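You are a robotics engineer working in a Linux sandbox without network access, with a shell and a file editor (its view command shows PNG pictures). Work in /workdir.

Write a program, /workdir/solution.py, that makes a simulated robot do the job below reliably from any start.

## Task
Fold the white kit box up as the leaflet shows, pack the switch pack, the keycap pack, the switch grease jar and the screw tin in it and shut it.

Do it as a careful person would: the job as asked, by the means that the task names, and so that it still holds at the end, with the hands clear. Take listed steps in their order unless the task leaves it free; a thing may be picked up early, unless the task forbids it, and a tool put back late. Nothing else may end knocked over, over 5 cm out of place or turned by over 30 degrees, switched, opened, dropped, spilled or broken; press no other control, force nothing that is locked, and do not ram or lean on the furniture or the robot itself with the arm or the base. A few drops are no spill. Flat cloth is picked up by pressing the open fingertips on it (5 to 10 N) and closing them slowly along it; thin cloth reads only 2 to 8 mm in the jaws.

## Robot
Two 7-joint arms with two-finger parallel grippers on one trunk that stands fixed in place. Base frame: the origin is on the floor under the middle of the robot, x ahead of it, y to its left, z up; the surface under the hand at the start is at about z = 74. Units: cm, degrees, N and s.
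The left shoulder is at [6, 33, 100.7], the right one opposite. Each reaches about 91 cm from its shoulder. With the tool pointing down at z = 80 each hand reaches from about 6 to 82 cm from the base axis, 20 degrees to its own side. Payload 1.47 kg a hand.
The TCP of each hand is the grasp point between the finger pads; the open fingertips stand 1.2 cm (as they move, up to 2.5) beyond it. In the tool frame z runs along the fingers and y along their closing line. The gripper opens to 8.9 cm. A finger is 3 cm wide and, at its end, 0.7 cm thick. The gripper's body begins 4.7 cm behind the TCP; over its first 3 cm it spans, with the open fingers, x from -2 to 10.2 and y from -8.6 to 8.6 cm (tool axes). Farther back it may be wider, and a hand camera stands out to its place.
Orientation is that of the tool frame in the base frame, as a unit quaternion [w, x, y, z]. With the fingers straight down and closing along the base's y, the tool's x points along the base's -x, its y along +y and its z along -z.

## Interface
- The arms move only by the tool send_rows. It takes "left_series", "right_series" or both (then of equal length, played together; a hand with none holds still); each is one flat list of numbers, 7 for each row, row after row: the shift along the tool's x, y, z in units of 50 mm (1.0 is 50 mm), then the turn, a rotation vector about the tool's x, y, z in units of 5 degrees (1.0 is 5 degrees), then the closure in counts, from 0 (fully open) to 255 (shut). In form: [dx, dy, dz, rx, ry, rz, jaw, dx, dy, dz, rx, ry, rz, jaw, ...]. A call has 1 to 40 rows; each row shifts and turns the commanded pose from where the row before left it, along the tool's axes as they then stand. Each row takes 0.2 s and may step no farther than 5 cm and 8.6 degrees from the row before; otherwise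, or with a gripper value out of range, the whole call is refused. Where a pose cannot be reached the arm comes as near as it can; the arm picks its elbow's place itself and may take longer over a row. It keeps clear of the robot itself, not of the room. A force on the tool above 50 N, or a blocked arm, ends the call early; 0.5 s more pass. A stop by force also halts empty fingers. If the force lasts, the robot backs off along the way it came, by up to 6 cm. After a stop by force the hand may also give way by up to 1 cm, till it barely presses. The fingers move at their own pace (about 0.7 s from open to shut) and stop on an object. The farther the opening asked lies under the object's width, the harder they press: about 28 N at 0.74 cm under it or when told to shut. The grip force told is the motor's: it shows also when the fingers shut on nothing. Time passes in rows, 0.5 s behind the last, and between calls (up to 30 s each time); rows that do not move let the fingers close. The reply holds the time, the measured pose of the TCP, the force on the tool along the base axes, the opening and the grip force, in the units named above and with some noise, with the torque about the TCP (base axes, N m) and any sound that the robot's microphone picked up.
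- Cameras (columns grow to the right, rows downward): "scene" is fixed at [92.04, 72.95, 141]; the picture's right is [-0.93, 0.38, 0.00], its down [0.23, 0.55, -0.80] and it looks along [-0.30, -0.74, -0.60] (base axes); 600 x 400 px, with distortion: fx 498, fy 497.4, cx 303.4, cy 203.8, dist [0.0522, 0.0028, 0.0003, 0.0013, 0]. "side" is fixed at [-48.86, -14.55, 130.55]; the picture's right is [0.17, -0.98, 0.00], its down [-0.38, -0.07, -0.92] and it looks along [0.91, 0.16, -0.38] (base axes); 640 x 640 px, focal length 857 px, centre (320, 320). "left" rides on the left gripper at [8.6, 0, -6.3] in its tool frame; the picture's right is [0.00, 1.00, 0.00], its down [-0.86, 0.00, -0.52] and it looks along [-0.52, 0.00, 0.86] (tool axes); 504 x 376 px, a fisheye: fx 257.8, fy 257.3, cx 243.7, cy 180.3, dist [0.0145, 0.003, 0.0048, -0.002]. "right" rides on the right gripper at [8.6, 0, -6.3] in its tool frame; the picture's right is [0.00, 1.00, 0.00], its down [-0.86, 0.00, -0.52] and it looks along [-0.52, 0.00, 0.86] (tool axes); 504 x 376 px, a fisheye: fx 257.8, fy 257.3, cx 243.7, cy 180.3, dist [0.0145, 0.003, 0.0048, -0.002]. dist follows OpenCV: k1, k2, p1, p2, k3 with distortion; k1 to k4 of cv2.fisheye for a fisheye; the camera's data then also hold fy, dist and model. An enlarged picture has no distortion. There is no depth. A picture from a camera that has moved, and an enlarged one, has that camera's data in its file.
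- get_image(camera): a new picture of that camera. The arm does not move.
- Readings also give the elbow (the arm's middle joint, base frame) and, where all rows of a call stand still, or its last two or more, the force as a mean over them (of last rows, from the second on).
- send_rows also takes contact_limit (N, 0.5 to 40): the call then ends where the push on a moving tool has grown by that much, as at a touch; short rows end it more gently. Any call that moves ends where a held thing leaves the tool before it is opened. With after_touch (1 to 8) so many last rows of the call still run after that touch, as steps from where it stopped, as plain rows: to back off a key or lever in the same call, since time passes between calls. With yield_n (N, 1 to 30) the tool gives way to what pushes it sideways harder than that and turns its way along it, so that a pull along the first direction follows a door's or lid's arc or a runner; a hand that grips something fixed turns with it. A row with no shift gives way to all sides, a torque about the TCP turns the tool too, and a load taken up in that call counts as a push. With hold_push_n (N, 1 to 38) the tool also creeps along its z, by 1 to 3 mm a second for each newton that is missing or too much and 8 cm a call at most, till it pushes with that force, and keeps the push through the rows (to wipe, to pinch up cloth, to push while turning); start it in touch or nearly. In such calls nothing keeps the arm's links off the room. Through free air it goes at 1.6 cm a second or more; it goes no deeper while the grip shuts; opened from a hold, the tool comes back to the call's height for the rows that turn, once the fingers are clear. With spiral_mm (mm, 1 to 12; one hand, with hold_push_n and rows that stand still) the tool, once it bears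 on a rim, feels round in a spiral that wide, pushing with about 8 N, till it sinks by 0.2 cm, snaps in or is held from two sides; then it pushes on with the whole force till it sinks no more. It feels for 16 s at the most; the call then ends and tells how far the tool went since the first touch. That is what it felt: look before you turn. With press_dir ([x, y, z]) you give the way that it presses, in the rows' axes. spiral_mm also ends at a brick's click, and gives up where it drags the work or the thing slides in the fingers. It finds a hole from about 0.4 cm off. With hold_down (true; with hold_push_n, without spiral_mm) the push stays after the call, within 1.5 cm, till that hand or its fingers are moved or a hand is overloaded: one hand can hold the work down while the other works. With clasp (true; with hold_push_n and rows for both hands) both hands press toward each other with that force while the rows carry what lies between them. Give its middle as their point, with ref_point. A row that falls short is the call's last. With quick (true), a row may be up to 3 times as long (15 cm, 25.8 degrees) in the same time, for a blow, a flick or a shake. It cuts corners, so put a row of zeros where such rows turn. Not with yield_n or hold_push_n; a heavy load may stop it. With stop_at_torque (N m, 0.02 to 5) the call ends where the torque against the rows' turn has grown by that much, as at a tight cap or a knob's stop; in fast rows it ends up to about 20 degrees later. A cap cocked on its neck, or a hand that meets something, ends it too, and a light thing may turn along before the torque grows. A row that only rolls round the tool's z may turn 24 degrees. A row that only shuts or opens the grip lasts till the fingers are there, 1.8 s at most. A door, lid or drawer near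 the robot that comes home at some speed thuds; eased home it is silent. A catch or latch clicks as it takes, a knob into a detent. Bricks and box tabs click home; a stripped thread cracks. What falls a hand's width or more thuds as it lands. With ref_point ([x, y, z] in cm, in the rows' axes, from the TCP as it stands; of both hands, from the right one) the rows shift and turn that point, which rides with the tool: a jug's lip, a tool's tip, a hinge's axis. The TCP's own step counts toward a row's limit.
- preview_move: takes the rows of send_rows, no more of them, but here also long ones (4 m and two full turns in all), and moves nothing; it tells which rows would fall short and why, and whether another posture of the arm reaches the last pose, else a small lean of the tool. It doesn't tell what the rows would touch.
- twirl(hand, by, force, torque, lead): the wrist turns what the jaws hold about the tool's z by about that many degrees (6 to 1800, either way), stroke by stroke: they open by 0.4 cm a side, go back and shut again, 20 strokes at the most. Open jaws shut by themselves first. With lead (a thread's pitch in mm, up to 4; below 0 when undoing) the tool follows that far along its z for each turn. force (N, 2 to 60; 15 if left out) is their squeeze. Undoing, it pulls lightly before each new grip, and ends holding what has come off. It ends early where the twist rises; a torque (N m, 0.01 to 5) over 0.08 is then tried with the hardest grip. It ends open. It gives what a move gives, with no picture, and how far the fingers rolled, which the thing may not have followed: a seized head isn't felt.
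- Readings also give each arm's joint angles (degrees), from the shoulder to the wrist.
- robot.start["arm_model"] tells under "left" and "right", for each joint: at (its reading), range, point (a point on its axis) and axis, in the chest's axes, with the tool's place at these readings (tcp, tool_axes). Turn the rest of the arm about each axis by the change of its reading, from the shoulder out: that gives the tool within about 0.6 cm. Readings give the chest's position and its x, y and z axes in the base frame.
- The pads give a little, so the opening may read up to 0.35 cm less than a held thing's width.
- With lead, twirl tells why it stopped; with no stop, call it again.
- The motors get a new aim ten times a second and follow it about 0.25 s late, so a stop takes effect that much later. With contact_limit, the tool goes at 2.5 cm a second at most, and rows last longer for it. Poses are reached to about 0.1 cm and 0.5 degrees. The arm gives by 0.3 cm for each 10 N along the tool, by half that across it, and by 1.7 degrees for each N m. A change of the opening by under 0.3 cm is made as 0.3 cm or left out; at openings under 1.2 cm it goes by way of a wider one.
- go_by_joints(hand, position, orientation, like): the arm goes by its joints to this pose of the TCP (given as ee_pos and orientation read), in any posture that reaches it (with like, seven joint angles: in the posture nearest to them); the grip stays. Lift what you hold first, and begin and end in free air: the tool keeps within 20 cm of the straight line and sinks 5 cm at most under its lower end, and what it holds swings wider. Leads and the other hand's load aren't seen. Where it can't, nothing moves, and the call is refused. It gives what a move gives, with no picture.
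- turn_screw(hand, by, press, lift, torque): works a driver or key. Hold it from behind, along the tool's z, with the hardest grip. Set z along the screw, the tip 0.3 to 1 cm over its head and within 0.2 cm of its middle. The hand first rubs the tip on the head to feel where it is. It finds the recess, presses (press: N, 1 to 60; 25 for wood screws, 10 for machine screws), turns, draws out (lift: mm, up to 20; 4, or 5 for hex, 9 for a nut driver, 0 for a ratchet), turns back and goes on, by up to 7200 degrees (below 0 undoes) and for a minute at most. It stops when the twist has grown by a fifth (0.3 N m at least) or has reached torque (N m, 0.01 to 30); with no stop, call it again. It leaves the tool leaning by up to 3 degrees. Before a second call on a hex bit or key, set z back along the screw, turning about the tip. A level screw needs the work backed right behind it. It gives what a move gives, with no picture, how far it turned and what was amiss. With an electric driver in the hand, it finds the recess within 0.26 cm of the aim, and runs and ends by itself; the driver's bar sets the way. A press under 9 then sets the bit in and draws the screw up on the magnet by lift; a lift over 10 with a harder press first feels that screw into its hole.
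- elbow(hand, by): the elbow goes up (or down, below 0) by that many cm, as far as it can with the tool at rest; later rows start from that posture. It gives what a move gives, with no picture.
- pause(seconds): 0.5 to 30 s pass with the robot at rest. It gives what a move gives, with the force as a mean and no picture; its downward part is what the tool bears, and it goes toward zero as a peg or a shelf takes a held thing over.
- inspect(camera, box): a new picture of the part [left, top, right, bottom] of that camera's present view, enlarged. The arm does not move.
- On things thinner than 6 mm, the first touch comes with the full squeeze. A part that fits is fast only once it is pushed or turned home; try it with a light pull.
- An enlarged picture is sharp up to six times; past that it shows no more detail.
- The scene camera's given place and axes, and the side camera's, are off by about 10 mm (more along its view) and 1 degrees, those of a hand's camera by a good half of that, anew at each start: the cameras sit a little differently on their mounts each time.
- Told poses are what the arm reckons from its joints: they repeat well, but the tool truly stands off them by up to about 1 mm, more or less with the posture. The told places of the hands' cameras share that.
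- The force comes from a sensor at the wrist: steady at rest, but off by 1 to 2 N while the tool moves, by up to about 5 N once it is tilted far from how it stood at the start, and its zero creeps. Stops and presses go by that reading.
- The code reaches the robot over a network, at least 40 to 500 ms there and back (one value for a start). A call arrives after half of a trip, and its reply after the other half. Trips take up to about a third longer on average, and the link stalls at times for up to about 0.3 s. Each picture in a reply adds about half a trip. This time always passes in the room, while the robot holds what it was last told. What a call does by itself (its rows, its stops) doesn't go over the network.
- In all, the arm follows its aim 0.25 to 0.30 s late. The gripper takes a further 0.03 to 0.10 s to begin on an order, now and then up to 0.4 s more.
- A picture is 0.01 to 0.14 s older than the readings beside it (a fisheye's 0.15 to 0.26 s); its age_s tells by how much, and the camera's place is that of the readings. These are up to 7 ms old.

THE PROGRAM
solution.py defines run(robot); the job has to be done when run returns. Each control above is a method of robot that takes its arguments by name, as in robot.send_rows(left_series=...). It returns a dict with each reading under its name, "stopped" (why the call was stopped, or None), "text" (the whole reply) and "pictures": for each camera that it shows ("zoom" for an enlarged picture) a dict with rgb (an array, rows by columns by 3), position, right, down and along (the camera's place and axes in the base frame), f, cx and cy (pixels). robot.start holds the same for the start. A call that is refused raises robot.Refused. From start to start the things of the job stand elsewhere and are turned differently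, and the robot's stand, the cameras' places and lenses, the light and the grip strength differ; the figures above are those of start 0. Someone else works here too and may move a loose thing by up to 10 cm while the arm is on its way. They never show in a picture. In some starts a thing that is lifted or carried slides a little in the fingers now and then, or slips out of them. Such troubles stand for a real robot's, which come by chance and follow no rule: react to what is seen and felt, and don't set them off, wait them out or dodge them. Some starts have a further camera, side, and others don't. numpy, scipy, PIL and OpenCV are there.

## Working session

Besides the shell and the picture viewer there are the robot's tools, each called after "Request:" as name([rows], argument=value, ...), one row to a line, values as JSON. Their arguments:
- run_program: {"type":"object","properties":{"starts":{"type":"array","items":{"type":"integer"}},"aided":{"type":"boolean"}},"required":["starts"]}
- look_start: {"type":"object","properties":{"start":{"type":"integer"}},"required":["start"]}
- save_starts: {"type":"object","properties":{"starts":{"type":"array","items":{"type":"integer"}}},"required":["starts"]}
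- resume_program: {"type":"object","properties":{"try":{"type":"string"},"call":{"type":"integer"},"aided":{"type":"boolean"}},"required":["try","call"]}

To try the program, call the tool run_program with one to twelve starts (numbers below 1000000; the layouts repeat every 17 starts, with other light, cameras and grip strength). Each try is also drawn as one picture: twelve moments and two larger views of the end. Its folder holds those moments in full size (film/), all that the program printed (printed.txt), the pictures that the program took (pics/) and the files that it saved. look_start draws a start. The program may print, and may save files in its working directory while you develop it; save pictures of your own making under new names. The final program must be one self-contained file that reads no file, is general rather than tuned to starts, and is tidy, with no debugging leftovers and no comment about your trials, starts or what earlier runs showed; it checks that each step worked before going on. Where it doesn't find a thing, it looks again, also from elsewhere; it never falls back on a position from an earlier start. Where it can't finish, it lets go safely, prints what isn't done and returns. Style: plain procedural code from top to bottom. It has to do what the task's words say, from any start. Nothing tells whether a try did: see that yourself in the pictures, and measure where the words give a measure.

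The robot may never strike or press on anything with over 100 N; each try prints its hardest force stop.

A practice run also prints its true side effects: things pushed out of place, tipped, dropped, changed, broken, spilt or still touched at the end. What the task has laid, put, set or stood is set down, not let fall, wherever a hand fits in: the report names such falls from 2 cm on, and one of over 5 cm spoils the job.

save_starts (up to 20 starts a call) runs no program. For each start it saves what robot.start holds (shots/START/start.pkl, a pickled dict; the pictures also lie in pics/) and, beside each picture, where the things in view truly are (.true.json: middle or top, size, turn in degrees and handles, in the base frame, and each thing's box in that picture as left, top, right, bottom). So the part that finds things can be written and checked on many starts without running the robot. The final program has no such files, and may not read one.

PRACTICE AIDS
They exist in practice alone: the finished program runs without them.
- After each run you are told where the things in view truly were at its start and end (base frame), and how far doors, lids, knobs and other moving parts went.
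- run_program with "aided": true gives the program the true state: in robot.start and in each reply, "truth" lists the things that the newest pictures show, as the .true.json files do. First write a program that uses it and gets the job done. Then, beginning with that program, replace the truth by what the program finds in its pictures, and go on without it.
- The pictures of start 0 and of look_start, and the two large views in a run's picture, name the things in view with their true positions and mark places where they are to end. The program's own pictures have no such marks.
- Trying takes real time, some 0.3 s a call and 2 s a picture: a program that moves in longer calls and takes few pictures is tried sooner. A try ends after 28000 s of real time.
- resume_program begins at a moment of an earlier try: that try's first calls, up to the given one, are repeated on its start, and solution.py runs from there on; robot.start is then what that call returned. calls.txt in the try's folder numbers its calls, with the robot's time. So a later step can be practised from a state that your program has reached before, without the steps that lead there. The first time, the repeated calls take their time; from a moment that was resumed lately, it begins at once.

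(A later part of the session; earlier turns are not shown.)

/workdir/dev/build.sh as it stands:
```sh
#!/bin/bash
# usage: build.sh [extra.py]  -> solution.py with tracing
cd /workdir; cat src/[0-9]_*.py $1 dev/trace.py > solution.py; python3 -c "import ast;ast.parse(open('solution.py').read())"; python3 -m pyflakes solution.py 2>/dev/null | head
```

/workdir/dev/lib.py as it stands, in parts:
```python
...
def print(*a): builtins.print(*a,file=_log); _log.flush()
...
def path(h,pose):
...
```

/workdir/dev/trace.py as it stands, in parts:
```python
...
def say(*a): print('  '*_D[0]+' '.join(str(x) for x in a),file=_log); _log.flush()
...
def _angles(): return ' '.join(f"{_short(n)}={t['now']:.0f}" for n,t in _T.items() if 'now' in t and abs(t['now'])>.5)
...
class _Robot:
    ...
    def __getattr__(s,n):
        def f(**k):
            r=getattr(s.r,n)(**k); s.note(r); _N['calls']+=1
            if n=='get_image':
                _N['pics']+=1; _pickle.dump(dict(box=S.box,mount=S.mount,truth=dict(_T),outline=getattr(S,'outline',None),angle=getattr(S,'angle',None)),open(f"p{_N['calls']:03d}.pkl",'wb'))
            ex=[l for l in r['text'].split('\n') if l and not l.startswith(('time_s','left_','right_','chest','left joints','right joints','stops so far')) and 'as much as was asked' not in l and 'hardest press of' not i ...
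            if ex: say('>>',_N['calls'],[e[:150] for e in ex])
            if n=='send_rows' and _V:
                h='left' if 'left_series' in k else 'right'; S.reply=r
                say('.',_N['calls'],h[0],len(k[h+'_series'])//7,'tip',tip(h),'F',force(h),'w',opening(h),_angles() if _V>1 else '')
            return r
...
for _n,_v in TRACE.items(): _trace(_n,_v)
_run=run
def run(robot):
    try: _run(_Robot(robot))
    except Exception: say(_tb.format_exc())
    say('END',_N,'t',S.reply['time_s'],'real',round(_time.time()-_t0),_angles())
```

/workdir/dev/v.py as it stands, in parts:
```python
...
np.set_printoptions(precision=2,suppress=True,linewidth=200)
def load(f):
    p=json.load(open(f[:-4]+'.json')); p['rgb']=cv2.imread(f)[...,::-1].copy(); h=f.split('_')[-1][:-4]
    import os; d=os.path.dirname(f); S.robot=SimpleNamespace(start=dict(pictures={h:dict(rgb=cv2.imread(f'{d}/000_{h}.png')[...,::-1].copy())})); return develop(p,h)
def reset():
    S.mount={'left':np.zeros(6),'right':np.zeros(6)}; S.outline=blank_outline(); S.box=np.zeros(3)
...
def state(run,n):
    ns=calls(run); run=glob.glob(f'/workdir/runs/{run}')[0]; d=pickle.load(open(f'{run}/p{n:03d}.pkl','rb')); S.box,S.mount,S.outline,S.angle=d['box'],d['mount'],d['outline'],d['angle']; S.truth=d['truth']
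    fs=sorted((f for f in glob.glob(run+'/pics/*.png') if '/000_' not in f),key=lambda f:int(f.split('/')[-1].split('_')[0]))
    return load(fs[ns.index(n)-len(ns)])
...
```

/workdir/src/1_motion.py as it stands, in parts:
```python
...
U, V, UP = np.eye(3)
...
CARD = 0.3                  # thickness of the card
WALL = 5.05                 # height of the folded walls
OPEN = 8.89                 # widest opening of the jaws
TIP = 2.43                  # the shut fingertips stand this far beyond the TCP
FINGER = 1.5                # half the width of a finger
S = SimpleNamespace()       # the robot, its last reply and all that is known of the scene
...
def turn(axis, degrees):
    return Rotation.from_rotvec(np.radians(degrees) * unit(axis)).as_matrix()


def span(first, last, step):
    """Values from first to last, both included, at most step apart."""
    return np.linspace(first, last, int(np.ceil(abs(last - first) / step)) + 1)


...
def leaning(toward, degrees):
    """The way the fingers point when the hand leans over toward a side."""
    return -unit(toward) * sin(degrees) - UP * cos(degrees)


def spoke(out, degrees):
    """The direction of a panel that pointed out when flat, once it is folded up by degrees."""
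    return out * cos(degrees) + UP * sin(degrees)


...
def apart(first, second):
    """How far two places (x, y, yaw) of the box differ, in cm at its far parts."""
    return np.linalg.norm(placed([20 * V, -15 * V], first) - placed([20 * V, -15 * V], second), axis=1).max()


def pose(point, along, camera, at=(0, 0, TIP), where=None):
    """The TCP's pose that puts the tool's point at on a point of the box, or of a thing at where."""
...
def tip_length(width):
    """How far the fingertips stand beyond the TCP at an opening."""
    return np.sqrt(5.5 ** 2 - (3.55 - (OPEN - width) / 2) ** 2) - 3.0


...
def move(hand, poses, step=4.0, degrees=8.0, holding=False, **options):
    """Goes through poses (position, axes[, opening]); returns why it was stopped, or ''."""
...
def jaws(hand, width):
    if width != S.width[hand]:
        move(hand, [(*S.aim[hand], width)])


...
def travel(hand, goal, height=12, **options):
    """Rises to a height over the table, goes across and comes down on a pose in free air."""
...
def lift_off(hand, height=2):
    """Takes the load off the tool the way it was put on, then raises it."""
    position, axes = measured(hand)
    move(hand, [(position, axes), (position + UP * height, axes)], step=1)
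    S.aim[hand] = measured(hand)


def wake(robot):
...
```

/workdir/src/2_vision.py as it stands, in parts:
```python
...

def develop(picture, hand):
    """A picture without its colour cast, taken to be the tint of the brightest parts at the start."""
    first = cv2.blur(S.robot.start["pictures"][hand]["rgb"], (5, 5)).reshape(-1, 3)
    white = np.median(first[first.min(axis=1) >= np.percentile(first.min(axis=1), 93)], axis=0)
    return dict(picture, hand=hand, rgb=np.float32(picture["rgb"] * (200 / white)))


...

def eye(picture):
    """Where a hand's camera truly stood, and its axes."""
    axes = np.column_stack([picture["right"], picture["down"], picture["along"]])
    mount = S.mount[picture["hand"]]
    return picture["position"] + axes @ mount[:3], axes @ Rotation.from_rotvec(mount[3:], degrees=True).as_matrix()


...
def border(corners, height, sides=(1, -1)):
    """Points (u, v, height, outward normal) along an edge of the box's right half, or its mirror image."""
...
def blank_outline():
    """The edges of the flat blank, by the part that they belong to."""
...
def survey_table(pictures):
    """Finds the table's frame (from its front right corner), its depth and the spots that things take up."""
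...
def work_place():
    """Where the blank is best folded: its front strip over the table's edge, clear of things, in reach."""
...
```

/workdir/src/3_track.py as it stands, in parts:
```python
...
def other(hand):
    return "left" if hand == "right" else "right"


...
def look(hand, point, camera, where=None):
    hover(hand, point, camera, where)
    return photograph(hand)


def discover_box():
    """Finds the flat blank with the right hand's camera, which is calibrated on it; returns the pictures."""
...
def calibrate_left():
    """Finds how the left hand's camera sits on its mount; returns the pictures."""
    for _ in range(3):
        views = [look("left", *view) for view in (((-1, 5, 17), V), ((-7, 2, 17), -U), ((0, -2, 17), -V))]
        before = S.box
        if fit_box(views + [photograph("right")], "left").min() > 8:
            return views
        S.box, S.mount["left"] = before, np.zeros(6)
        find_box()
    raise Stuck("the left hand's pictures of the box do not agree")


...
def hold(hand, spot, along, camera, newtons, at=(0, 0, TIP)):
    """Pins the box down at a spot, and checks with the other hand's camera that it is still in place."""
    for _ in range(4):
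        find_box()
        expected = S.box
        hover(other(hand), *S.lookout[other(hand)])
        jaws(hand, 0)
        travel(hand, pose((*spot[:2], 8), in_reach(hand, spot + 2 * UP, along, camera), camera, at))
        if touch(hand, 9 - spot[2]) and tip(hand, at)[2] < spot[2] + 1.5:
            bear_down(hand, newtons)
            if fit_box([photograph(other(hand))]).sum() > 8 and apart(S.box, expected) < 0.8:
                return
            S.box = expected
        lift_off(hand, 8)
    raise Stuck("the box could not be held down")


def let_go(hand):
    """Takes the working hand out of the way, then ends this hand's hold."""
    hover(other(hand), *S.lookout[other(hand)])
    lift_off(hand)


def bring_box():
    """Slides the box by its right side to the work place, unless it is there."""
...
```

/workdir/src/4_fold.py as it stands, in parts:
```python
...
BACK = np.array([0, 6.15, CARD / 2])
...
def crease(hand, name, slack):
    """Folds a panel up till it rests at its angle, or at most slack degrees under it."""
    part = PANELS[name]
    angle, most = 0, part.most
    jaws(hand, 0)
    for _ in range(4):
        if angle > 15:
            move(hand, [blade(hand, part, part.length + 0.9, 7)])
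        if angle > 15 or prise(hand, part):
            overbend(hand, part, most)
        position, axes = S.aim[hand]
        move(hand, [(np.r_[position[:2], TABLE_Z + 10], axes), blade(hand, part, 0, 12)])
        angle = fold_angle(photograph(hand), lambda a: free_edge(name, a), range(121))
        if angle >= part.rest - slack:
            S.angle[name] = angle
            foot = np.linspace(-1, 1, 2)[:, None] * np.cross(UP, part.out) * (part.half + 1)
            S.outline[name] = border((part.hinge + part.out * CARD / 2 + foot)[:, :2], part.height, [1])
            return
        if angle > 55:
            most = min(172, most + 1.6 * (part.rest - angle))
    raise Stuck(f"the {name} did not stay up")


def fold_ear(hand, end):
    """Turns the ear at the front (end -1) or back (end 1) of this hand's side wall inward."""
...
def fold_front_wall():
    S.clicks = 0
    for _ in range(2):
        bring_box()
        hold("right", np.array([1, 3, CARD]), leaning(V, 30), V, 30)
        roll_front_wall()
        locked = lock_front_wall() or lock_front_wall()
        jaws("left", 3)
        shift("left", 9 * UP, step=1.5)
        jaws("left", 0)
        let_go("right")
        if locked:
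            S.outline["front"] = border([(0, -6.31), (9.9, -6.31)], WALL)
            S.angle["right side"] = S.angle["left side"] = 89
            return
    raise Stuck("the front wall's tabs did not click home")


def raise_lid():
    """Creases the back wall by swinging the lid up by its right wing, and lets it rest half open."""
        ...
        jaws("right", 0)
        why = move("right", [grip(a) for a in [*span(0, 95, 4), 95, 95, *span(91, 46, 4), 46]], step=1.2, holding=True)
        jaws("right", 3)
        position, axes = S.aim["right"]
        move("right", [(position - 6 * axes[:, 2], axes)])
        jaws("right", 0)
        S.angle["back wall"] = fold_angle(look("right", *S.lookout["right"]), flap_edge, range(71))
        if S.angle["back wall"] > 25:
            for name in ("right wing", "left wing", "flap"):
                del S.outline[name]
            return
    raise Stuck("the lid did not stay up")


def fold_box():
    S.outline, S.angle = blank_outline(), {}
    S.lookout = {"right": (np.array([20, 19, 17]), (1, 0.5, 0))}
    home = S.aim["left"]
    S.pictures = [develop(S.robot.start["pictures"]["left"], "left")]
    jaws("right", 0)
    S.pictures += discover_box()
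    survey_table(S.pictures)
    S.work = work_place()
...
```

View /workdir/dev/m.png

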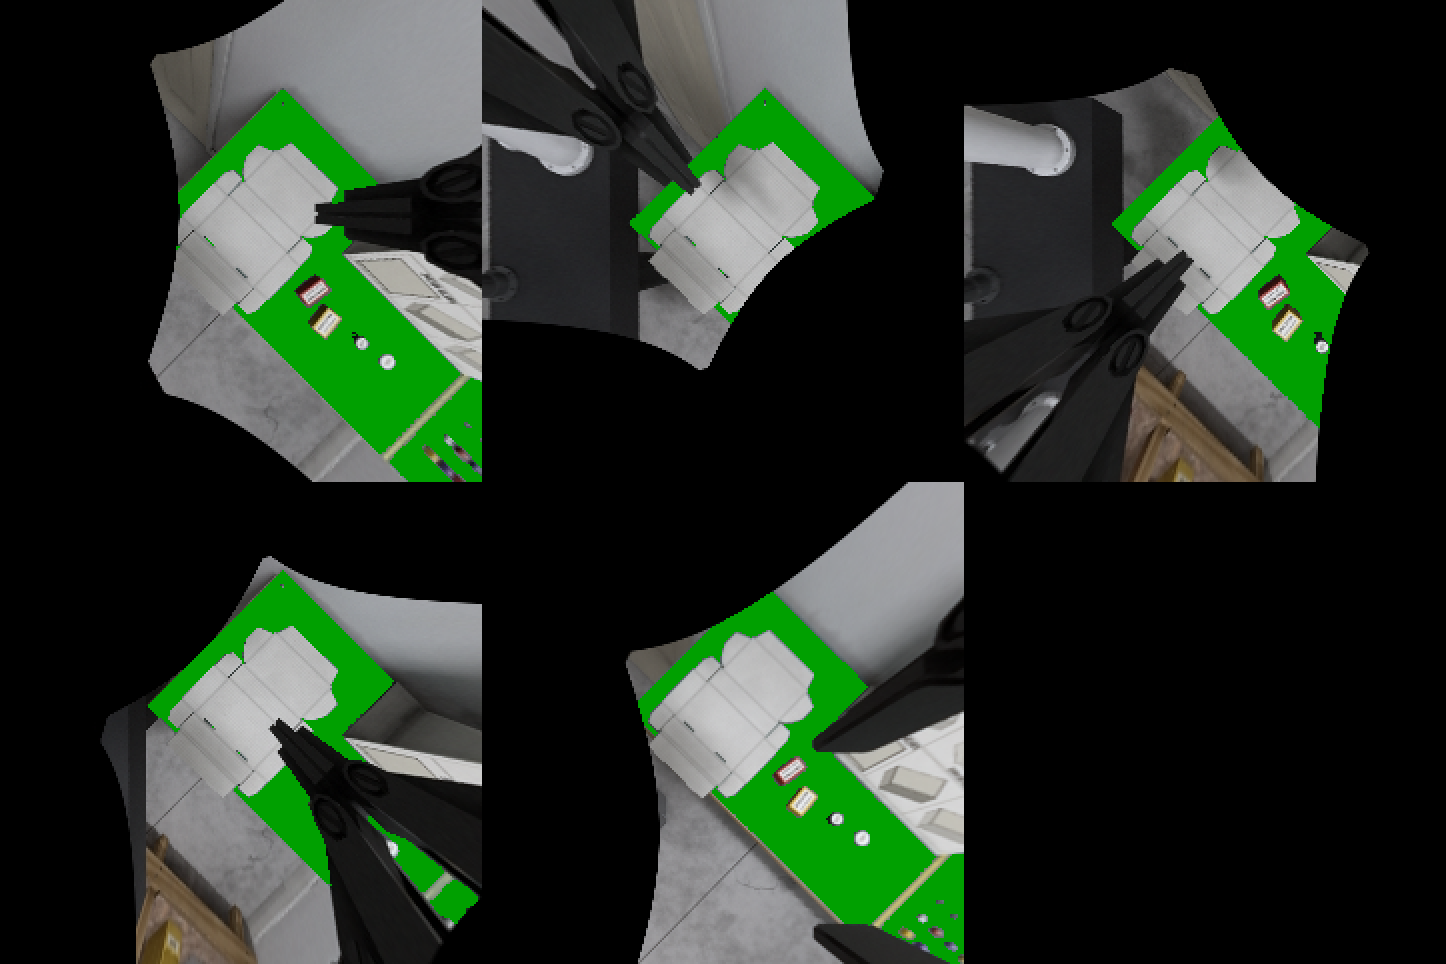

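```bash
cd /workdir; python3 - <<'E'
s=open('src/2_vision.py').read()
a=s.index('def develop('); b=s.index('def eye(')
s=s[:a]+'''def tint(picture):
    """A camera's colour cast: the colour of the brightest parts of its picture, which are white card."""
    rgb = cv2.blur(picture["rgb"], (5, 5)).reshape(-1, 3)
    return np.median(rgb[rgb.min(axis=1) >= np.percentile(rgb.min(axis=1), 93)], axis=0)


def photograph(hand):
    move(hand, [S.aim[hand]])
    picture = S.robot.get_image(camera=hand)["pictures"][hand]
    return dict(picture, hand=hand, rgb=np.float32(picture["rgb"] * (200 / S.tint[hand])))


'''+s[b:]
open('src/2_vision.py','w').write(s)
s=open('dev/v.py').read()
a=s.index('def load('); b=s.index('def reset(')
s=s[:a]+'''def develop(p,h,first=None): return dict(p,hand=h,rgb=np.float32(p['rgb']*(200/tint(first or p))))
def load(f):
    import os
    p=json.load(open(f[:-4]+'.json')); p['rgb']=cv2.imread(f)[...,::-1].copy(); h=f.split('_')[-1][:-4]; g=f'{os.path.dirname(f)}/000_{h}.png'
    if not os.path.exists(g): return dict(p,hand=h,rgb=np.float32(p['rgb']*(200/S.tint[h])))
    return develop(p,h,dict(rgb=cv2.imread(g)[...,::-1].copy()))
'''+s[b:]
s=s.replace("S.truth=d['truth']","S.truth=d['truth']; S.tint=d.get('tint')")
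s=s.replace("    if not os.path.exists(g): return","    if getattr(S,'tint',None): return")
open('dev/v.py','w').write(s)

s=open('src/3_track.py').read()
s=s.replace("(((-1, 5, 17), V), ((-7, 2, 17), -U), ((0, -2, 17), -V))","(((-2, 14, 17), V), ((-7, 8, 17), -U), ((-2, 6, 17), -V))")
s=s.replace('''            if fit_box([photograph(other(hand))]).sum() > 8 and apart(S.box, expected) < 0.8:
                return
            S.box = expected
''','''            still = fit_box([photograph(other(hand))]).sum() > 8 and apart(S.box, expected) < 0.8
            S.box = expected
            if still:
                return
''')
open('src/3_track.py','w').write(s)

s=open('src/4_fold.py').read()
s=s.replace('''            foot = np.linspace(-1, 1, 2)[:, None] * np.cross(UP, part.out) * (part.half + 1)
            S.outline[name] = border((part.hinge + part.out * CARD / 2 + foot)[:, :2], part.height, [1])
''','''            del S.outline[name]
''')
s=s.replace('''            S.outline["front"] = border([(0, -6.31), (9.9, -6.31)], WALL)
''','''            S.outline["front"] = border([(0, -6.31), (10.35, -6.31), (10.35, 5.9)], WALL)
''')
s=s.replace('''            for name in ("right wing", "left wing", "flap"):
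                del S.outline[name]
''','')
s=s[:s.index('def fold_box():')]+'''def set_out():
    """Finds the blank and the place at the table's edge where it is to be folded."""
    S.tint = {hand: tint(S.robot.start["pictures"][hand]) for hand in S.aim}
    S.outline, S.angle = blank_outline(), {}
    S.lookout = {"right": (np.array([20, 19, 17]), (1, 0.5, 0))}
    jaws("right", 0)
    survey_table(discover_box())
    S.work = work_place()


def fold_right_side():
    home = S.aim["left"]
    hold("left", np.array([-4.5, 0, CARD]), leaning(-U, 20), -U, 25)
    crease("right", "right side", 8)
    let_go("left")
    travel("left", home)
    bring_box()


def fold_left_side():
    calibrate_left()
    S.lookout["left"] = (np.array([-14, -4, 17]), (-1, -1, 0))
    hold("right", np.array([4.5, 0, CARD]), leaning(U, 20), U, 25)
    crease("left", "left side", 8)
    fold_ear("left", -1)
    fold_ear("left", 1)
    let_go("right")


def fold_right_ears():
    hold("left", np.array([-4.5, 0, CARD]), leaning(-U, 20), -U, 25)
    fold_ear("right", -1)
    fold_ear("right", 1)
    let_go("left")


def fold_wings_and_flap():
    for name, spot, newtons, slack in (("right wing", (-3, 17.5), 28, 2), ("left wing", (5, 17.5), 28, 2),
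                                       ("flap", (0, 15.5), 32, 6)):
        hold("left", np.array([*spot, CARD]), leaning(-V, 35), -U, newtons)
        crease("right", name, slack)
        let_go("left")


def fold_back_wall():
    hold("left", np.array([-4.5, -0.5, CARD]), leaning((-1, -0.25, 0), 14), -U, 25)
    raise_lid()
    let_go("left")
'''
open('src/4_fold.py','w').write(s)

s=open('dev/trace.py').read()
s=s.replace("angle=getattr(S,'angle',None))","angle=getattr(S,'angle',None),tint=S.tint)")
s=s[:s.index('_run=run')]+'''def run(robot):
    import base64
    r=_Robot(robot); first=0
    try:
        if 'STATE' in globals():
            d=_pickle.loads(base64.b64decode(STATE)); first=d.pop('step'); _T.update(d.pop('truth')); vars(S).update(d); S.robot,S.reply=r,robot.start; _N['calls']=S.__dict__.pop('calls')
        else: wake(r)
        for k,name in list(enumerate(STEPS))[first:]:
            if k>first:
                S.reply=r.pause(seconds=.5)
                _pickle.dump(dict({a:b for a,b in vars(S).items() if a not in('robot','reply')},step=k,truth=_T,calls=_N['calls']),open(f'state{k}.pkl','wb'))
            say('=== STEP',k,name,'call',_N['calls'],'t',S.reply['time_s'])
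            exec(name+'()' if name.isidentifier() else name,globals())
    except Exception: say(_tb.format_exc()[-700:])
    say('END',_N,'t',S.reply['time_s'],'real',round(_time.time()-_t0),_angles())
'''
open('dev/trace.py','w').write(s)
E
cat > dev/resume.sh <<'E'
#!/bin/bash
# usage: resume.sh extra.py rundir step
cd /workdir; python3 - "$@" <<'P'
import sys,base64,pickle,glob
f=glob.glob(f'runs/{sys.argv[2]}/state{sys.argv[3]}.pkl')[0]; b=open(f,'rb').read()
open('/tmp/extra.py','w').write(open(sys.argv[1]).read()+f'\nSTATE={base64.b64encode(b)!r}\n'); print('resume',f,'call',pickle.loads(b)['calls'])
P
dev/build.sh /tmp/extra.py
E
chmod +x dev/resume.sh
cat > src/6_shut.py <<'E'


# ---------------------------------------------------------------------------------- shutting

def ridge(wall, lid):
    """The fold between lid and flap, with the back wall and the lid at these angles to the table."""
    return BACK + 4.5 * U + 4.83 * spoke(V, wall) + 11.29 * spoke(V, lid)


def behind_lid(wall, lid, lean, width, back=3.0):
    """The pose with the jaws astride the ridge and the rear finger on the lid, that far back from it."""
    along = leaning(V, lean)
    way = along if lid < 90 - lean else -spoke(V, lid)
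    point = ridge(wall, lid) + CARD / 2 * spoke(V, lid - 90) + back * way
    return (*pose(point, along, U, (0, -width / 2, tip_length(width))), width)


def astride(wall, lid, flap):
    """The same, with the front finger holding the flap bent to an angle."""
    _, across, up = -3 * spoke(V, lid) - 2.6 * spoke(V, lid + flap) + CARD / 2 * (
        spoke(V, lid - 90) - spoke(V, lid + flap - 90))
    return behind_lid(wall, lid, -np.degrees(np.arctan2(up, across)), np.hypot(across, up))


def swing_lid_shut():
    """Swings the lid over, steers its flap in behind the front wall and presses it down."""
    start = S.angle["back wall"] - 3
    jaws("right", OPEN)
    position, axes, _ = behind_lid(start, start, 25, OPEN, 1.5)
    travel("right", (position + turn(UP, S.box[2]) @ V * 1.5, axes), 19)
    swing = [(a, a, 25, 1.5) for a in span(start, 61, 4)] + [
        (66, 68, 24, 1.7), (73, 77, 22, 1.9), (81, 87, 20, 2.2), (87, 96, 20, 2.5), (90, 105, 20, 2.8),
        (90, 115, 20, 3), (90, 125, 20, 3), (90, 135, 20, 3), (90, 135, 20, 3)]
    tuck = ((90, 135, 72), (90, 135, 72), (88, 140, 78), (86, 145, 83), (84, 149, 87), (82, 153, 90),
            (82, 153, 90), (80, 157, 93), (79, 160, 95), (79, 163, 95), (79, 163, 95))
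    for poses in ([behind_lid(wall, lid, lean, OPEN, back) for wall, lid, lean, back in swing],
                  [behind_lid(90, 135, 20, width) for width in span(OPEN, 4.8, 0.6)],
                  [astride(*angles) for angles in tuck],
                  [behind_lid(82, 165, -15, 4.2), behind_lid(84, 167, 0, 4.5), behind_lid(86, 170, 10, 4.5)]):
        move("right", poses, step=1, degrees=4)
    move("right", [behind_lid(88, a, 10, 4.5) for a in range(172, 186, 2)], step=0.4, contact_limit=10)
    lift_off("right", 8)


def shut_lid():
    hold("left", np.array([-7, -5.75, WALL]), leaning((-0.6, -1, 0), 30), -V, 18, (-FINGER, 0, TIP))
    swing_lid_shut()
    let_go("left")
E
cat > /tmp/d.py <<'E'

_fit=fit_box
def fit_box(pictures,hand=None):
    if S.clicks<2 or 'flap' in S.outline: return _fit(pictures,hand)
    b=S.box; r=_fit(pictures,hand); say('tray fit',r.round().tolist(),S.box-b); S.box=b; return r*0+20
def tour():
    for h,p,c in (('left',(-14,-4,17),(-1,-1,0)),('left',(0,0,17),-V),('left',(-4,0,17),-U),('left',(-14,-4,17),(-1,-1,0)),('right',(17,0,17),U),('right',(6,3,20),U),('right',(20,19,17),(1,.5,0))): look(h,np.array(p),c)
STEPS=['set_out','fold_right_side','fold_left_side','fold_right_ears','fold_front_wall','fold_wings_and_flap','fold_back_wall','tour','shut_lid','tour']
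TRACE=dict(hold=0,crease=0,prise=0,overbend=0,fold_ear=0,roll_front_wall=2,lock_front_wall=2,raise_lid=2,bring_box=0,calibrate_left=0,discover_box=0,swing_lid_shut=2)
E
dev/build.sh /tmp/d.py
```

```text
(no output)
```

Request:
run_program(starts=[7,1,4,13], aided=true)

```text
start 7: the program ran to its end; ended at 367 s after 166 calls; force stops 0; side effects: parts box is still touched; picture: runs/052_start7/film.png
truly, at the start (base frame, cm): white kit box middle [44.2, -10.4, 74.1], turned -136.0 degrees; switch pack middle [61.3, 1.4, 74.9], turned -37.0 degrees; white kit box inside top [44.3, -10.5, 74.3], turned -136.0 degrees; keycap pack middle [64.4, 8.9, 74.8], turned 129.0 degrees; switch grease jar middle [72.3, 13.4, 75.0], turned -65.0 degrees; screw tin middle [78.7, 18.2, 74.8], turned -49.0 degrees; white kit box right back ear middle [41.2, -25.3, 74.1], turned to 0.0 degrees (shut 90.0, open 0.0); white kit box back wall middle [50.2, -16.5, 74.1], turned to -0.0 degrees (shut 90.0, open 0.0); white kit box right side middle [35.2, -19.2, 74.1], turned to 0.0 degrees (shut 90.0, open 0.0); white kit box right lid wing middle [47.8, -30.5, 74.1], turned to 0.0 degrees (shut 90.0, open 0.0); white kit box lid middle [55.8, -22.3, 74.1], turned to -0.0 degrees (shut 90.0, open 0.0); white kit box front wall middle [38.2, -4.3, 74.1], turned to -0.0 degrees (shut 90.0, open 0.0); white kit box right front ear middle [29.1, -12.9, 74.1], turned to -0.0 degrees (shut 90.0, open 0.0); white kit box wall top middle [36.3, -2.3, 74.1], turned to -0.0 degrees (shut 90.0, open 0.0); white kit box left back ear middle [59.1, -7.7, 74.1], turned to 0.0 degrees (shut 90.0, open 0.0); white kit box left side middle [53.2, -1.6, 74.1],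 turned to 0.0 degrees (shut 90.0, open 0.0)
truly, at the end (base frame, cm): white kit box middle [39.0, -9.2, 74.1], turned -129.0 degrees; switch pack middle [61.3, 1.4, 74.9], turned -37.0 degrees; white kit box inside top [39.2, -9.3, 74.3], turned -129.0 degrees; keycap pack middle [64.4, 8.9, 74.8], turned 129.0 degrees; switch grease jar middle [72.3, 13.4, 75.0], turned -65.0 degrees; screw tin middle [78.7, 18.2, 74.8], turned -49.0 degrees; white kit box back wall middle [45.7, -14.5, 74.1], turned to 0.2 degrees (shut 90.0, open 0.0); white kit box right back ear middle [38.0, -19.7, 77.5], turned to 90.5 degrees (shut 90.0, open 0.0); white kit box left back ear middle [49.0, -5.9, 77.5], turned to 90.9 degrees (shut 90.0, open 0.0); white kit box right side middle [32.0, -18.0, 76.3], turned to 62.0 degrees (shut 90.0, open 0.0); white kit box lid middle [52.0, -19.6, 74.2], turned to -0.1 degrees (shut 90.0, open 0.0); white kit box left side middle [46.0, -0.4, 76.3], turned to 64.3 degrees (shut 90.0, open 0.0); white kit box inner wall middle [28.1, -0.4, 74.2], turned to -0.0 degrees (shut 90.0, open 0.0); white kit box front wall middle [32.4, -3.8, 74.2], turned to 0.1 degrees (shut 90.0, open 0.0); white kit box right front ear middle [28.3, -11.8, 77.6], turned to 71.4 degrees (shut 90.0, open 0.0); white kit box wall top middle [30.2, -2.1, 74.2], turned to -0.0 degrees (shut 90.0, open 0.0)
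truly, parts that move: white kit box right back ear turns from 90 (shut) to 0 (open) degrees: 0 at the start, -6 to 170.9 on the way, 90.5 at the end; white kit box back wall turns from 90 (shut) to 0 (open) degrees: -0 at the start, -0 to 0.2 on the way, 0.2 at the end; white kit box right side turns from 90 (shut) to 0 (open) degrees: 0 at the start, 0 to 138 on the way, 62 at the end; white kit box right lid wing turns from 90 (shut) to 0 (open) degrees: 0 at the start, 0 to 0 on the way, 0 at the end; white kit box lid turns from 90 (shut) to 0 (open) degrees: -0 at the start, -0.1 to -0 on the way, -0.1 at the end; white kit box front wall turns from 90 (shut) to 0 (open) degrees: -0 at the start, -0 to 0.1 on the way, 0.1 at the end; white kit box right front ear turns from 90 (shut) to 0 (open) degrees: -0 at the start, -6 to 137 on the way, 71.4 at the end; white kit box wall top turns from 90 (shut) to 0 (open) degrees: -0 at the start, -0 to -0 on the way, -0 at the end

start 1: the program ran to its end; ended at 493 s after 281 calls; force stops 0; side effects: none; picture: runs/052_start1/film.png
truly, at the start (base frame, cm): white kit box middle [57.2, -13.8, 74.1], turned -135.0 degrees; switch pack middle [80.0, 8.3, 74.9], turned -21.0 degrees; white kit box inside top [57.3, -13.9, 74.3], turned -135.0 degrees; keycap pack middle [66.4, 7.5, 74.8], turned 141.0 degrees; switch grease jar middle [86.8, 14.8, 75.0], turned -174.0 degrees; screw tin middle [75.9, -1.9, 74.8], turned -38.0 degrees; white kit box right front ear middle [42.1, -16.5, 74.1], turned to -0.0 degrees (shut 90.0, open 0.0); white kit box right side middle [48.3, -22.7, 74.1], turned to 0.0 degrees (shut 90.0, open 0.0); white kit box front wall middle [51.1, -7.7,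 74.1], turned to -0.0 degrees (shut 90.0, open 0.0); white kit box wall top middle [49.2, -5.8, 74.1], turned to -0.0 degrees (shut 90.0, open 0.0); white kit box right back ear middle [54.3, -28.7, 74.1], turned to 0.0 degrees (shut 90.0, open 0.0); white kit box inner wall middle [47.3, -3.9, 74.1], turned to -0.0 degrees (shut 90.0, open 0.0); white kit box back wall middle [63.2, -19.9, 74.1], turned to -0.0 degrees (shut 90.0, open 0.0); white kit box right lid wing middle [61.0, -33.9, 74.1], turned to 0.0 degrees (shut 90.0, open 0.0); white kit box left front ear middle [59.9, 1.3, 74.1], turned to -0.0 degrees (shut 90.0, open 0.0); white kit box lid middle [68.9, -25.6, 74.1], turned to -0.0 degrees (shut 90.0, open 0.0)
truly, at the end (base frame, cm): white kit box middle [48.8, -12.8, 74.1], turned -134.0 degrees; switch pack middle [80.0, 8.3, 74.9], turned -21.0 degrees; white kit box inside top [49.0, -12.9, 74.3], turned -134.0 degrees; keycap pack middle [66.4, 7.5, 74.8], turned 141.0 degrees; switch grease jar middle [86.8, 14.8, 75.0], turned -174.0 degrees; screw tin middle [75.9, -1.9, 74.8], turned -38.0 degrees; white kit box back wall middle [55.0, -18.8, 74.2], turned to 0.1 degrees (shut 90.0, open 0.0); white kit box right back ear middle [47.2, -22.9, 77.3], turned to 89.7 degrees (shut 90.0, open 0.0); white kit box left back ear middle [59.0, -11.0, 77.3], turned to 85.3 degrees (shut 90.0, open 0.0); white kit box right side middle [41.2, -20.6, 76.4], turned to 71.3 degrees (shut 90.0, open 0.0); white kit box front wall middle [43.5, -7.6, 76.2], turned to 56.9 degrees (shut 90.0, open 0.0); white kit box right front ear middle [38.4, -14.1, 77.3], turned to 76.1 degrees (shut 90.0, open 0.0); white kit box wall top middle [42.5, -6.7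, 78.5], turned to 30.9 degrees (shut 90.0, open 0.0); white kit box left side middle [56.5, -5.0, 76.4], turned to 71.3 degrees (shut 90.0, open 0.0); white kit box inner wall middle [42.5, -6.6, 81.2], turned to 2.0 degrees (shut 90.0, open 0.0); white kit box lid middle [60.8, -24.4, 74.2], turned to -0.1 degrees (shut 90.0, open 0.0)
truly, parts that move: white kit box right front ear turns from 90 (shut) to 0 (open) degrees: -0 at the start, -5.6 to 138.1 on the way, 76.1 at the end; white kit box right side turns from 90 (shut) to 0 (open) degrees: 0 at the start, 0 to 137.7 on the way, 71.3 at the end; white kit box front wall turns from 90 (shut) to 0 (open) degrees: -0 at the start, -0 to 100.9 on the way, 56.9 at the end; white kit box wall top turns from 90 (shut) to 0 (open) degrees: -0 at the start, -0 to 57.9 on the way, 30.9 at the end; white kit box right back ear turns from 90 (shut) to 0 (open) degrees: 0 at the start, -5.6 to 170.5 on the way, 89.7 at the end; white kit box inner wall turns from 90 (shut) to 0 (open) degrees: -0 at the start, -0 to 11.9 on the way, 2 at the end; white kit box back wall turns from 90 (shut) to 0 (open) degrees: -0 at the start, -0 to 0.2 on the way, 0.1 at the end; white kit box right lid wing turns from 90 (shut) to 0 (open) degrees: 0 at the start, 0 to 0 on the way, 0 at the end

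start 4: the program ran to its end; ended at 391 s after 168 calls; force stops 0; side effects: parts box is still touched; picture: runs/052_start4/film.png
truly, at the start (base frame, cm): white kit box middle [44.7, -11.1, 74.1], turned -138.0 degrees; switch pack middle [62.7, 4.8, 74.9], turned -118.0 degrees; white kit box inside top [44.8, -11.2, 74.3], turned -138.0 degrees; keycap pack middle [63.4, 23.6, 74.8], turned 49.0 degrees; switch grease jar middle [59.2, 13.8, 75.0], turned 123.0 degrees; screw tin middle [69.0, 16.3, 74.8], turned -104.0 degrees; white kit box back wall middle [50.4, -17.5, 74.1], turned to -0.0 degrees (shut 90.0, open 0.0); white kit box right back ear middle [41.0, -25.8, 74.1], turned to 0.0 degrees (shut 90.0, open 0.0); white kit box lid middle [55.8, -23.4, 74.1], turned to -0.0 degrees (shut 90.0, open 0.0); white kit box right side middle [35.3, -19.5, 74.1], turned to 0.0 degrees (shut 90.0, open 0.0); white kit box right lid wing middle [47.5, -31.3, 74.1], turned to 0.0 degrees (shut 90.0, open 0.0); white kit box front wall middle [38.9, -4.7, 74.1], turned to -0.0 degrees (shut 90.0, open 0.0); white kit box lid flap middle [60.9, -29.1, 74.1], turned to 0.0 degrees (shut 90.0, open 0.0); white kit box left back ear middle [59.7, -9.0, 74.1], turned to 0.0 degrees (shut 90.0, open 0.0); white kit box right front ear middle [29.5, -13.0, 74.1], turned to -0.0 degrees (shut 90.0, open 0.0); white kit box left lid wing middle [64.5, -16.0, 74.1], turned to 0.0 degrees (shut 90.0, open 0.0)
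truly, at the end (base frame, cm): white kit box middle [34.5, -5.7, 74.1], turned -135.0 degrees; switch pack middle [62.7, 4.8, 74.9], turned -118.0 degrees; white kit box inside top [34.6, -5.9, 74.3], turned -135.0 degrees; keycap pack middle [63.4, 23.6, 74.8], turned 49.0 degrees; switch grease jar middle [59.2, 13.8, 75.0], turned 123.0 degrees; screw tin middle [69.0, 16.3, 74.8], turned -104.0 degrees; white kit box back wall middle [40.5, -11.8, 74.1], turned to 0.2 degrees (shut 90.0, open 0.0); white kit box right back ear middle [32.3, -16.2, 77.5], turned to 89.0 degrees (shut 90.0, open 0.0); white kit box left back ear middle [44.9, -3.5, 77.5], turned to 89.5 degrees (shut 90.0, open 0.0); white kit box right side middle [26.5, -13.7, 76.3], turned to 61.6 degrees (shut 90.0, open 0.0); white kit box lid middle [46.2, -17.5, 74.2], turned to -0.0 degrees (shut 90.0, open 0.0); white kit box inner wall middle [24.5, 4.1, 74.2], turned to -0.0 degrees (shut 90.0, open 0.0); white kit box left side middle [42.5, 2.3, 76.3], turned to 61.0 degrees (shut 90.0, open 0.0); white kit box front wall middle [28.4, 0.3, 74.2], turned to 0.1 degrees (shut 90.0, open 0.0); white kit box right front ear middle [23.4, -7.2, 77.6], turned to 70.6 degrees (shut 90.0, open 0.0); white kit box wall top middle [26.4, 2.2, 74.2], turned to -0.0 degrees (shut 90.0, open 0.0)
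truly, parts that move: white kit box back wall turns from 90 (shut) to 0 (open) degrees: -0 at the start, -0.2 to 0.2 on the way, 0.2 at the end; white kit box right back ear turns from 90 (shut) to 0 (open) degrees: 0 at the start, -8.2 to 167.8 on the way, 89 at the end; white kit box lid turns from 90 (shut) to 0 (open) degrees: -0 at the start, -0.1 to 0.2 on the way, -0 at the end; white kit box right side turns from 90 (shut) to 0 (open) degrees: 0 at the start, 0 to 139.1 on the way, 61.6 at the end; white kit box right lid wing turns from 90 (shut) to 0 (open) degrees: 0 at the start, 0 to 0 on the way, 0 at the end; white kit box front wall turns from 90 (shut) to 0 (open) degrees: -0 at the start, -0 to 0.2 on the way, 0.1 at the end; white kit box lid flap turns from 90 (shut) to 0 (open) degrees: 0 at the start, 0 to 0 on the way, -0 at the end; white kit box left back ear turns from 90 (shut) to 0 (open) degrees: 0 at the start, -7 to 169.6 on the way, 89.5 at the end

start 13: the program ran to its end; ended at 254 s after 132 calls; force stops 0; side effects: parts box is still touched; picture: runs/052_start13/film.png
truly, at the start (base frame, cm): white kit box middle [43.1, -17.9, 74.1], turned -80.0 degrees; switch pack middle [36.7, 7.1, 74.9], turned 129.0 degrees; white kit box inside top [43.3, -17.9, 74.3], turned -80.0 degrees; keycap pack middle [46.4, 5.8, 74.8], turned -97.0 degrees; switch grease jar middle [53.8, 22.8, 75.0], turned 82.0 degrees; screw tin middle [53.0, 5.3, 74.8], turned 20.0 degrees; white kit box front wall middle [34.6, -19.5, 74.1], turned to -0.0 degrees (shut 90.0, open 0.0); kit box leaflet middle [68.5, 20.9, 87.3], turned -89.0 degrees; white kit box wall top middle [32.0, -19.9, 74.1], turned to -0.0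 degrees (shut 90.0, open 0.0); white kit box right side middle [45.4, -30.3, 74.1], turned to 0.0 degrees (shut 90.0, open 0.0); white kit box back wall middle [51.5, -16.3, 74.1], turned to -0.0 degrees (shut 90.0, open 0.0); white kit box inner wall middle [29.3, -20.4, 74.1], turned to -0.0 degrees (shut 90.0, open 0.0); white kit box right front ear middle [36.8, -31.8, 74.1], turned to -0.0 degrees (shut 90.0, open 0.0); white kit box right back ear middle [53.7, -28.7, 74.1], turned to 0.0 degrees (shut 90.0, open 0.0); white kit box left side middle [40.8, -5.5, 74.1], turned to 0.0 degrees (shut 90.0, open 0.0); white kit box left front ear middle [32.2, -7.1, 74.1], turned to -0.0 degrees (shut 90.0, open 0.0)
truly, at the end (base frame, cm): white kit box middle [39.7, -15.5, 74.1], turned -123.0 degrees; switch pack middle [36.7, 7.1, 74.9], turned 129.0 degrees; white kit box inside top [39.8, -15.6, 74.3], turned -123.0 degrees; keycap pack middle [46.4, 5.8, 74.8], turned -97.0 degrees; switch grease jar middle [53.8, 22.8, 75.0], turned 82.0 degrees; screw tin middle [53.0, 5.3, 74.8], turned 20.0 degrees; white kit box left side middle [45.9, -5.9, 76.2], turned to 56.2 degrees (shut 90.0, open 0.0); white kit box left back ear middle [49.6, -10.9, 77.6], turned to 90.4 degrees (shut 90.0, open 0.0); white kit box left front ear middle [39.0, -4.1, 77.7], turned to 71.3 degrees (shut 90.0, open 0.0); white kit box right front ear middle [26.4, -19.9, 76.4], turned to -0.9 degrees (shut 90.0, open 0.0); white kit box front wall middle [32.5, -10.8, 74.2], turned to 0.0 degrees (shut 90.0, open 0.0); white kit box back wall middle [46.8, -20.2, 74.1], turned to 0.1 degrees (shut 90.0, open 0.0); white kit box wall top middle [30.2, -9.3, 74.2], turned to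 -0.0 degrees (shut 90.0, open 0.0); white kit box right side middle [33.7, -24.6, 76.4], turned to 72.0 degrees (shut 90.0, open 0.0); white kit box inner wall middle [27.9, -7.9, 74.2], turned to -0.0 degrees (shut 90.0, open 0.0); white kit box lid middle [53.6, -24.6, 74.2], turned to -0.0 degrees (shut 90.0, open 0.0)
truly, parts that move: white kit box front wall turns from 90 (shut) to 0 (open) degrees: -0 at the start, -0 to 0.1 on the way, 0 at the end; white kit box wall top turns from 90 (shut) to 0 (open) degrees: -0 at the start, -0 to -0 on the way, -0 at the end; white kit box right side turns from 90 (shut) to 0 (open) degrees: 0 at the start, 0 to 139.3 on the way, 72 at the end; white kit box back wall turns from 90 (shut) to 0 (open) degrees: -0 at the start, -0.2 to 0.1 on the way, 0.1 at the end; white kit box inner wall turns from 90 (shut) to 0 (open) degrees: -0 at the start, -0 to -0 on the way, -0 at the end; white kit box right front ear turns from 90 (shut) to 0 (open) degrees: -0 at the start, -8.8 to -0 on the way, -0.9 at the end; white kit box right back ear turns from 90 (shut) to 0 (open) degrees: 0 at the start, -8.8 to 0 on the way, -1 at the end; white kit box left side turns from 90 (shut) to 0 (open) degrees: 0 at the start, 0 to 137.9 on the way, 56.2 at the end
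```

```bash
cd /workdir; cat > dev/lg.sh <<'E'
#!/bin/bash
# lg.sh run from to
awk -v a="$2" -v b="$3" '/^=== STEP/{k=$3} k>=a && k<=b' /workdir/runs/$1/log.txt | grep -v "search_box\|^{ \|^  { \|\^\^\|~~" | cut -c1-${4:-170}
E
chmod +x dev/lg.sh; dev/lg.sh 052_start7 2 9; echo; dev/lg.sh 052_start13 2 9;  echo; dev/lg.sh 052_start1 1 3 | grep -v "fit\|angle"
```

```text
=== STEP 2 fold_left_side call 59 t 129.9
  fit 73 [[49, 18], [47, 35], [46, 19], [23, 26]] [  39.23   -8.92 -129.14] err(0.22,0.01,0.1)
} calibrate_left  ->  call 73 t 156.7 rbe=-1 rs=71 rfe=-1
  fit 80 [[23, 29], [37, 17]] [  39.12   -8.9  -128.98] err(0.17,0.11,-0.0)
  bear right tip [ 4.58 -0.05  0.8 ] F [-4.96 -1.82 23.8 ] q [105.5, -75.4, -96.8, 158.5, -104.1, 56.6, -142.1]
  fit 87 [[38, 16]] [  39.09   -8.85 -129.02] err(0.19,0.17,0.0)
} hold right 25 ->  call 87 t 193.1 rbe=-1 rs=71 rfe=-1
  } prise left -> True call 93 t 207.9 rbe=-1 rs=71 rfe=-1 ls=23
  } overbend left 142 ->  call 96 t 217.1 rbe=-1 rs=71 rfe=-1 lbe=-1 ls=72 lfe=-1
  angle 99 73 | rbe=-1 rs=71 rfe=-1 lbe=-1 ls=72 lfe=-1
} crease left left side 8 ->  call 99 t 219.5 rbe=-1 rs=71 rfe=-1 lbe=-1 ls=72 lfe=-1
  angle 106 75 | rbe=-1 rs=71 rfe=-1 lbe=-1 ls=72 lfe=72
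  angle 106 76 | rbe=-1 rs=71 rfe=-1 lbe=-1 ls=72 lfe=72
} fold_ear left -1 ->  call 106 t 234.4 rbe=-1 rs=71 rfe=-1 lbe=-1 ls=72 lfe=72
  angle 113 65 | rbe=-1 rs=71 rfe=-1 lbe=91 ls=64 lfe=72
  angle 113 84 | rbe=-1 rs=71 rfe=-1 lbe=91 ls=64 lfe=72
} fold_ear left 1 ->  call 113 t 251.3 rbe=-1 rs=71 rfe=-1 lbe=91 ls=64 lfe=72
=== STEP 3 fold_right_ears call 117 t 257.9
  fit 124 [[23, 33], [14, 12]] [  38.92   -9.26 -128.18] err(-0.10,0.03,-0.8)
  bear left tip [-4.7   0.01  0.72] F [ 1.4   0.97 22.7 ] q [57.1, 28.7, -17.7, 115.8, 44.0, 42.8, 58.6]
  fit 130 [[24, 34]] [  38.91   -9.29 -128.11] err(-0.13,0.02,-0.9)
} hold left 25 ->  call 130 t 285.3 rbe=-1 rs=71 rfe=-1 lbe=91 ls=64 lfe=72
  angle 138 74 | rbe=-1 rs=71 rfe=71 lbe=91 ls=64 lfe=72
  angle 138 72 | rbe=-1 rs=71 rfe=71 lbe=91 ls=64 lfe=72
} fold_ear right -1 ->  call 138 t 310.1 rbe=-1 rs=71 rfe=71 lbe=91 ls=64 lfe=72
  angle 145 63 | rbe=90 rs=62 rfe=71 lbe=91 ls=64 lfe=71
  angle 145 90 | rbe=90 rs=62 rfe=71 lbe=91 ls=64 lfe=71
} fold_ear right 1 ->  call 145 t 327.0 rbe=90 rs=62 rfe=71 lbe=91 ls=64 lfe=71
=== STEP 4 fold_front_wall call 149 t 342.8
  fit 155 [[26, 32], [13, 16]] [  38.96   -9.17 -128.39] err(0.00,0.05,-0.6)
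} bring_box  ->  call 155 t 348.9 rbe=90 rs=62 rfe=71 lbe=91 ls=64 lfe=71
  fit 159 [[23, 34], [13, 14]] [  38.94   -9.2  -128.29] err(-0.04,0.05,-0.7)
  bear right tip [1.04 3.11 0.97] F [-1.9  -2.27 30.6 ] q [58.1, 27.6, -42.2, 124.9, 48.8, 64.4, 20.6]
  fit 165 [[14, 16]] [  39.1    -8.96 -129.12] err(0.25,0.07,0.1)
} hold right 30 ->  call 165 t 363.3 rbe=90 rs=62 rfe=71 lbe=91 ls=64 lfe=71
  >> 166 ["left hand out of reach, approached as far as the arm can: row 13 (row 13: the arm would meet the robot's body; short by 2.3 cm and 0.0 degrees)"]
  . 166 l 18 tip [ -2.21 -17.28  10.31] F [-0.42  0.05 -0.5 ] w 0.0 rbe=90 rs=62 rfe=71 lbe=91 ls=64 lfe=71
' if name.isidentifier() else name,globals())
  File "<string>", line 1, in <module>
  File "solution.py", line 772, in fold_front_wall
    roll_front_wall()
  File "solution.py", line 959, in g
    try: r=f(*a,**k)
  File "solution.py", line 723, in roll_front_wall
    travel("left", finger(root - 11.2 * V - 0.3 * UP, 40, 0.65, 0.8))
  File "solution.py", line 235, in travel
    raise Stuck(f"the {hand} hand could not get to its place ({why})")
<run_path>.Stuck: the left hand could not get to its place (out of reach)

END {'calls': 166, 'pics': 29} t 366.9 real 529 rbe=90 rs=62 rfe=71 lbe=91 ls=64 lfe=71

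=== STEP 2 fold_left_side call 62 t 117.0
  fit 76 [[58, 39], [64, 41], [52, 21], [20, 32]] [  39.61  -15.57 -122.51] err(-0.11,0.04,-0.5)
} calibrate_left  ->  call 76 t 143.7 rs=72 rfe=-1 rbe=-1
  fit 83 [[23, 33], [51, 27]] [  39.6   -15.47 -122.47] err(-0.03,0.10,-0.5)
  bear right tip [4.56 0.07 0.78] F [-0.65  0.65 25.7 ] q [31.6, -1.8, -2.9, 161.3, 78.6, 9.2, 74.0]
  fit 88 [[51, 31]] [  39.69  -15.54 -122.49] err(-0.04,-0.01,-0.5)
} hold right 25 ->  call 88 t 169.2 rs=72 rfe=-1 rbe=-1
  } prise left -> True call 95 t 184.4 rs=72 rfe=-1 rbe=-1 ls=25
  } overbend left 142 ->  call 98 t 193.7 rs=72 rfe=-1 rbe=-1 ls=72 lfe=-1 lbe=-1
  angle 101 72 | rs=72 rfe=-1 rbe=-1 ls=72 lfe=-1 lbe=-1
} crease left left side 8 ->  call 101 t 196.0 rs=72 rfe=-1 rbe=-1 ls=72 lfe=-1 lbe=-1
  angle 108 72 | rs=72 rfe=-1 rbe=-1 ls=72 lfe=72 lbe=-1
  angle 108 74 | rs=72 rfe=-1 rbe=-1 ls=72 lfe=72 lbe=-1
} fold_ear left -1 ->  call 108 t 210.4 rs=72 rfe=-1 rbe=-1 ls=72 lfe=72 lbe=-1
  angle 115 59 | rs=72 rfe=-1 rbe=-1 ls=56 lfe=71 lbe=90
  angle 115 88 | rs=72 rfe=-1 rbe=-1 ls=56 lfe=71 lbe=90
} fold_ear left 1 ->  call 115 t 226.8 rs=72 rfe=-1 rbe=-1 ls=56 lfe=71 lbe=90
=== STEP 3 fold_right_ears call 119 t 233.4
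  fit 125 [[24, 33], [20, 24]] [  39.57  -15.45 -122.51] err(-0.03,0.13,-0.5)
  bear left tip [-4.57  0.01  0.85] F [ 2.07 -0.46 24.6 ] q [89.5, 48.6, -54.3, 105.0, 71.3, 61.6, 57.5]
  fit 131 [[25, 33]] [  39.56  -15.4  -122.61] err(0.01,0.17,-0.4)
} hold left 25 ->  call 131 t 250.6 rs=72 rfe=-1 rbe=-1 ls=56 lfe=71 lbe=90
  >> 132 ["right hand out of reach, approached as far as the arm can: row 14 (row 14: the arm would meet the robot's body; short by 1.6 cm and 0.0 degrees)"]
 recent call last):
  File "solution.py", line 981, in run
    exec(name+'()' if name.isidentifier() else name,globals())
  File "<string>", line 1, in <module>
  File "solution.py", line 846, in fold_right_ears
    fold_ear("right", -1)
  File "solution.py", line 959, in g
    try: r=f(*a,**k)
  File "solution.py", line 695, in fold_ear
    travel(hand, push(0, 2.2))
  File "solution.py", line 235, in travel
    raise Stuck(f"the {hand} hand could not get to its place ({why})")
<run_path>.Stuck: the right hand could not get to its place (out of reach)

END {'calls': 132, 'pics': 22} t 254.2 real 401 rs=72 rfe=-1 rbe=-1 ls=56 lfe=71 lbe=90

=== STEP 1 fold_right_side call 16 t 23.6
  bear left tip [-4.42  0.02  0.7 ] F [ 0.79  0.77 22.  ] q [51.1, 66.0, -38.0, 57.7, 57.8, 73.5, 54.4]
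} hold left 25 ->  call 27 t 45.9 
  } prise right -> True call 34 t 60.3 rs=22
  } overbend right 142 ->  call 37 t 69.5 rfe=-1 rs=71 rbe=-1
} crease right right side 8 ->  call 40 t 72.5 rfe=-1 rs=71 rbe=-1
} bring_box  ->  call 59 t 109.3 rfe=-1 rs=71 rbe=-1
=== STEP 2 fold_left_side call 60 t 110.5
} calibrate_left  ->  call 72 t 129.3 rfe=-1 rs=71 rbe=-1
  bear right tip [ 4.58 -0.03  0.79] F [-2.49 -0.58 24.3 ] q [42.2, 11.0, -12.9, 146.4, 74.4, 8.5, 90.7]
} hold right 25 ->  call 84 t 145.8 rfe=-1 rs=71 rbe=-1
  } prise left -> True call 91 t 161.1 rfe=-1 rs=71 rbe=-1 ls=22
  } overbend left 142 ->  call 94 t 170.3 rfe=-1 rs=71 rbe=-1 lfe=-1 ls=72 lbe=-1
} crease left left side 8 ->  call 97 t 172.5 rfe=-1 rs=71 rbe=-1 lfe=-1 ls=72 lbe=-1
} fold_ear left -1 ->  call 104 t 186.6 rfe=-1 rs=71 rbe=-1 lfe=68 ls=72 lbe=-1
} fold_ear left 1 ->  call 111 t 202.8 rfe=-1 rs=71 rbe=-1 lfe=68 ls=55 lbe=85
=== STEP 3 fold_right_ears call 115 t 209.3
  bear left tip [-4.53  0.02  0.73] F [ 1.69  2.43 22.7 ] q [60.3, 50.6, -34.0, 84.4, 52.7, 64.3, 52.4]
} hold left 25 ->  call 127 t 225.8 rfe=-1 rs=71 rbe=-1 lfe=68 ls=55 lbe=85
} fold_ear right -1 ->  call 135 t 249.9 rfe=72 rs=71 rbe=-1 lfe=68 ls=55 lbe=85
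} fold_ear right 1 ->  call 142 t 266.0 rfe=72 rs=61 rbe=90 lfe=68 ls=55 lbe=85
```

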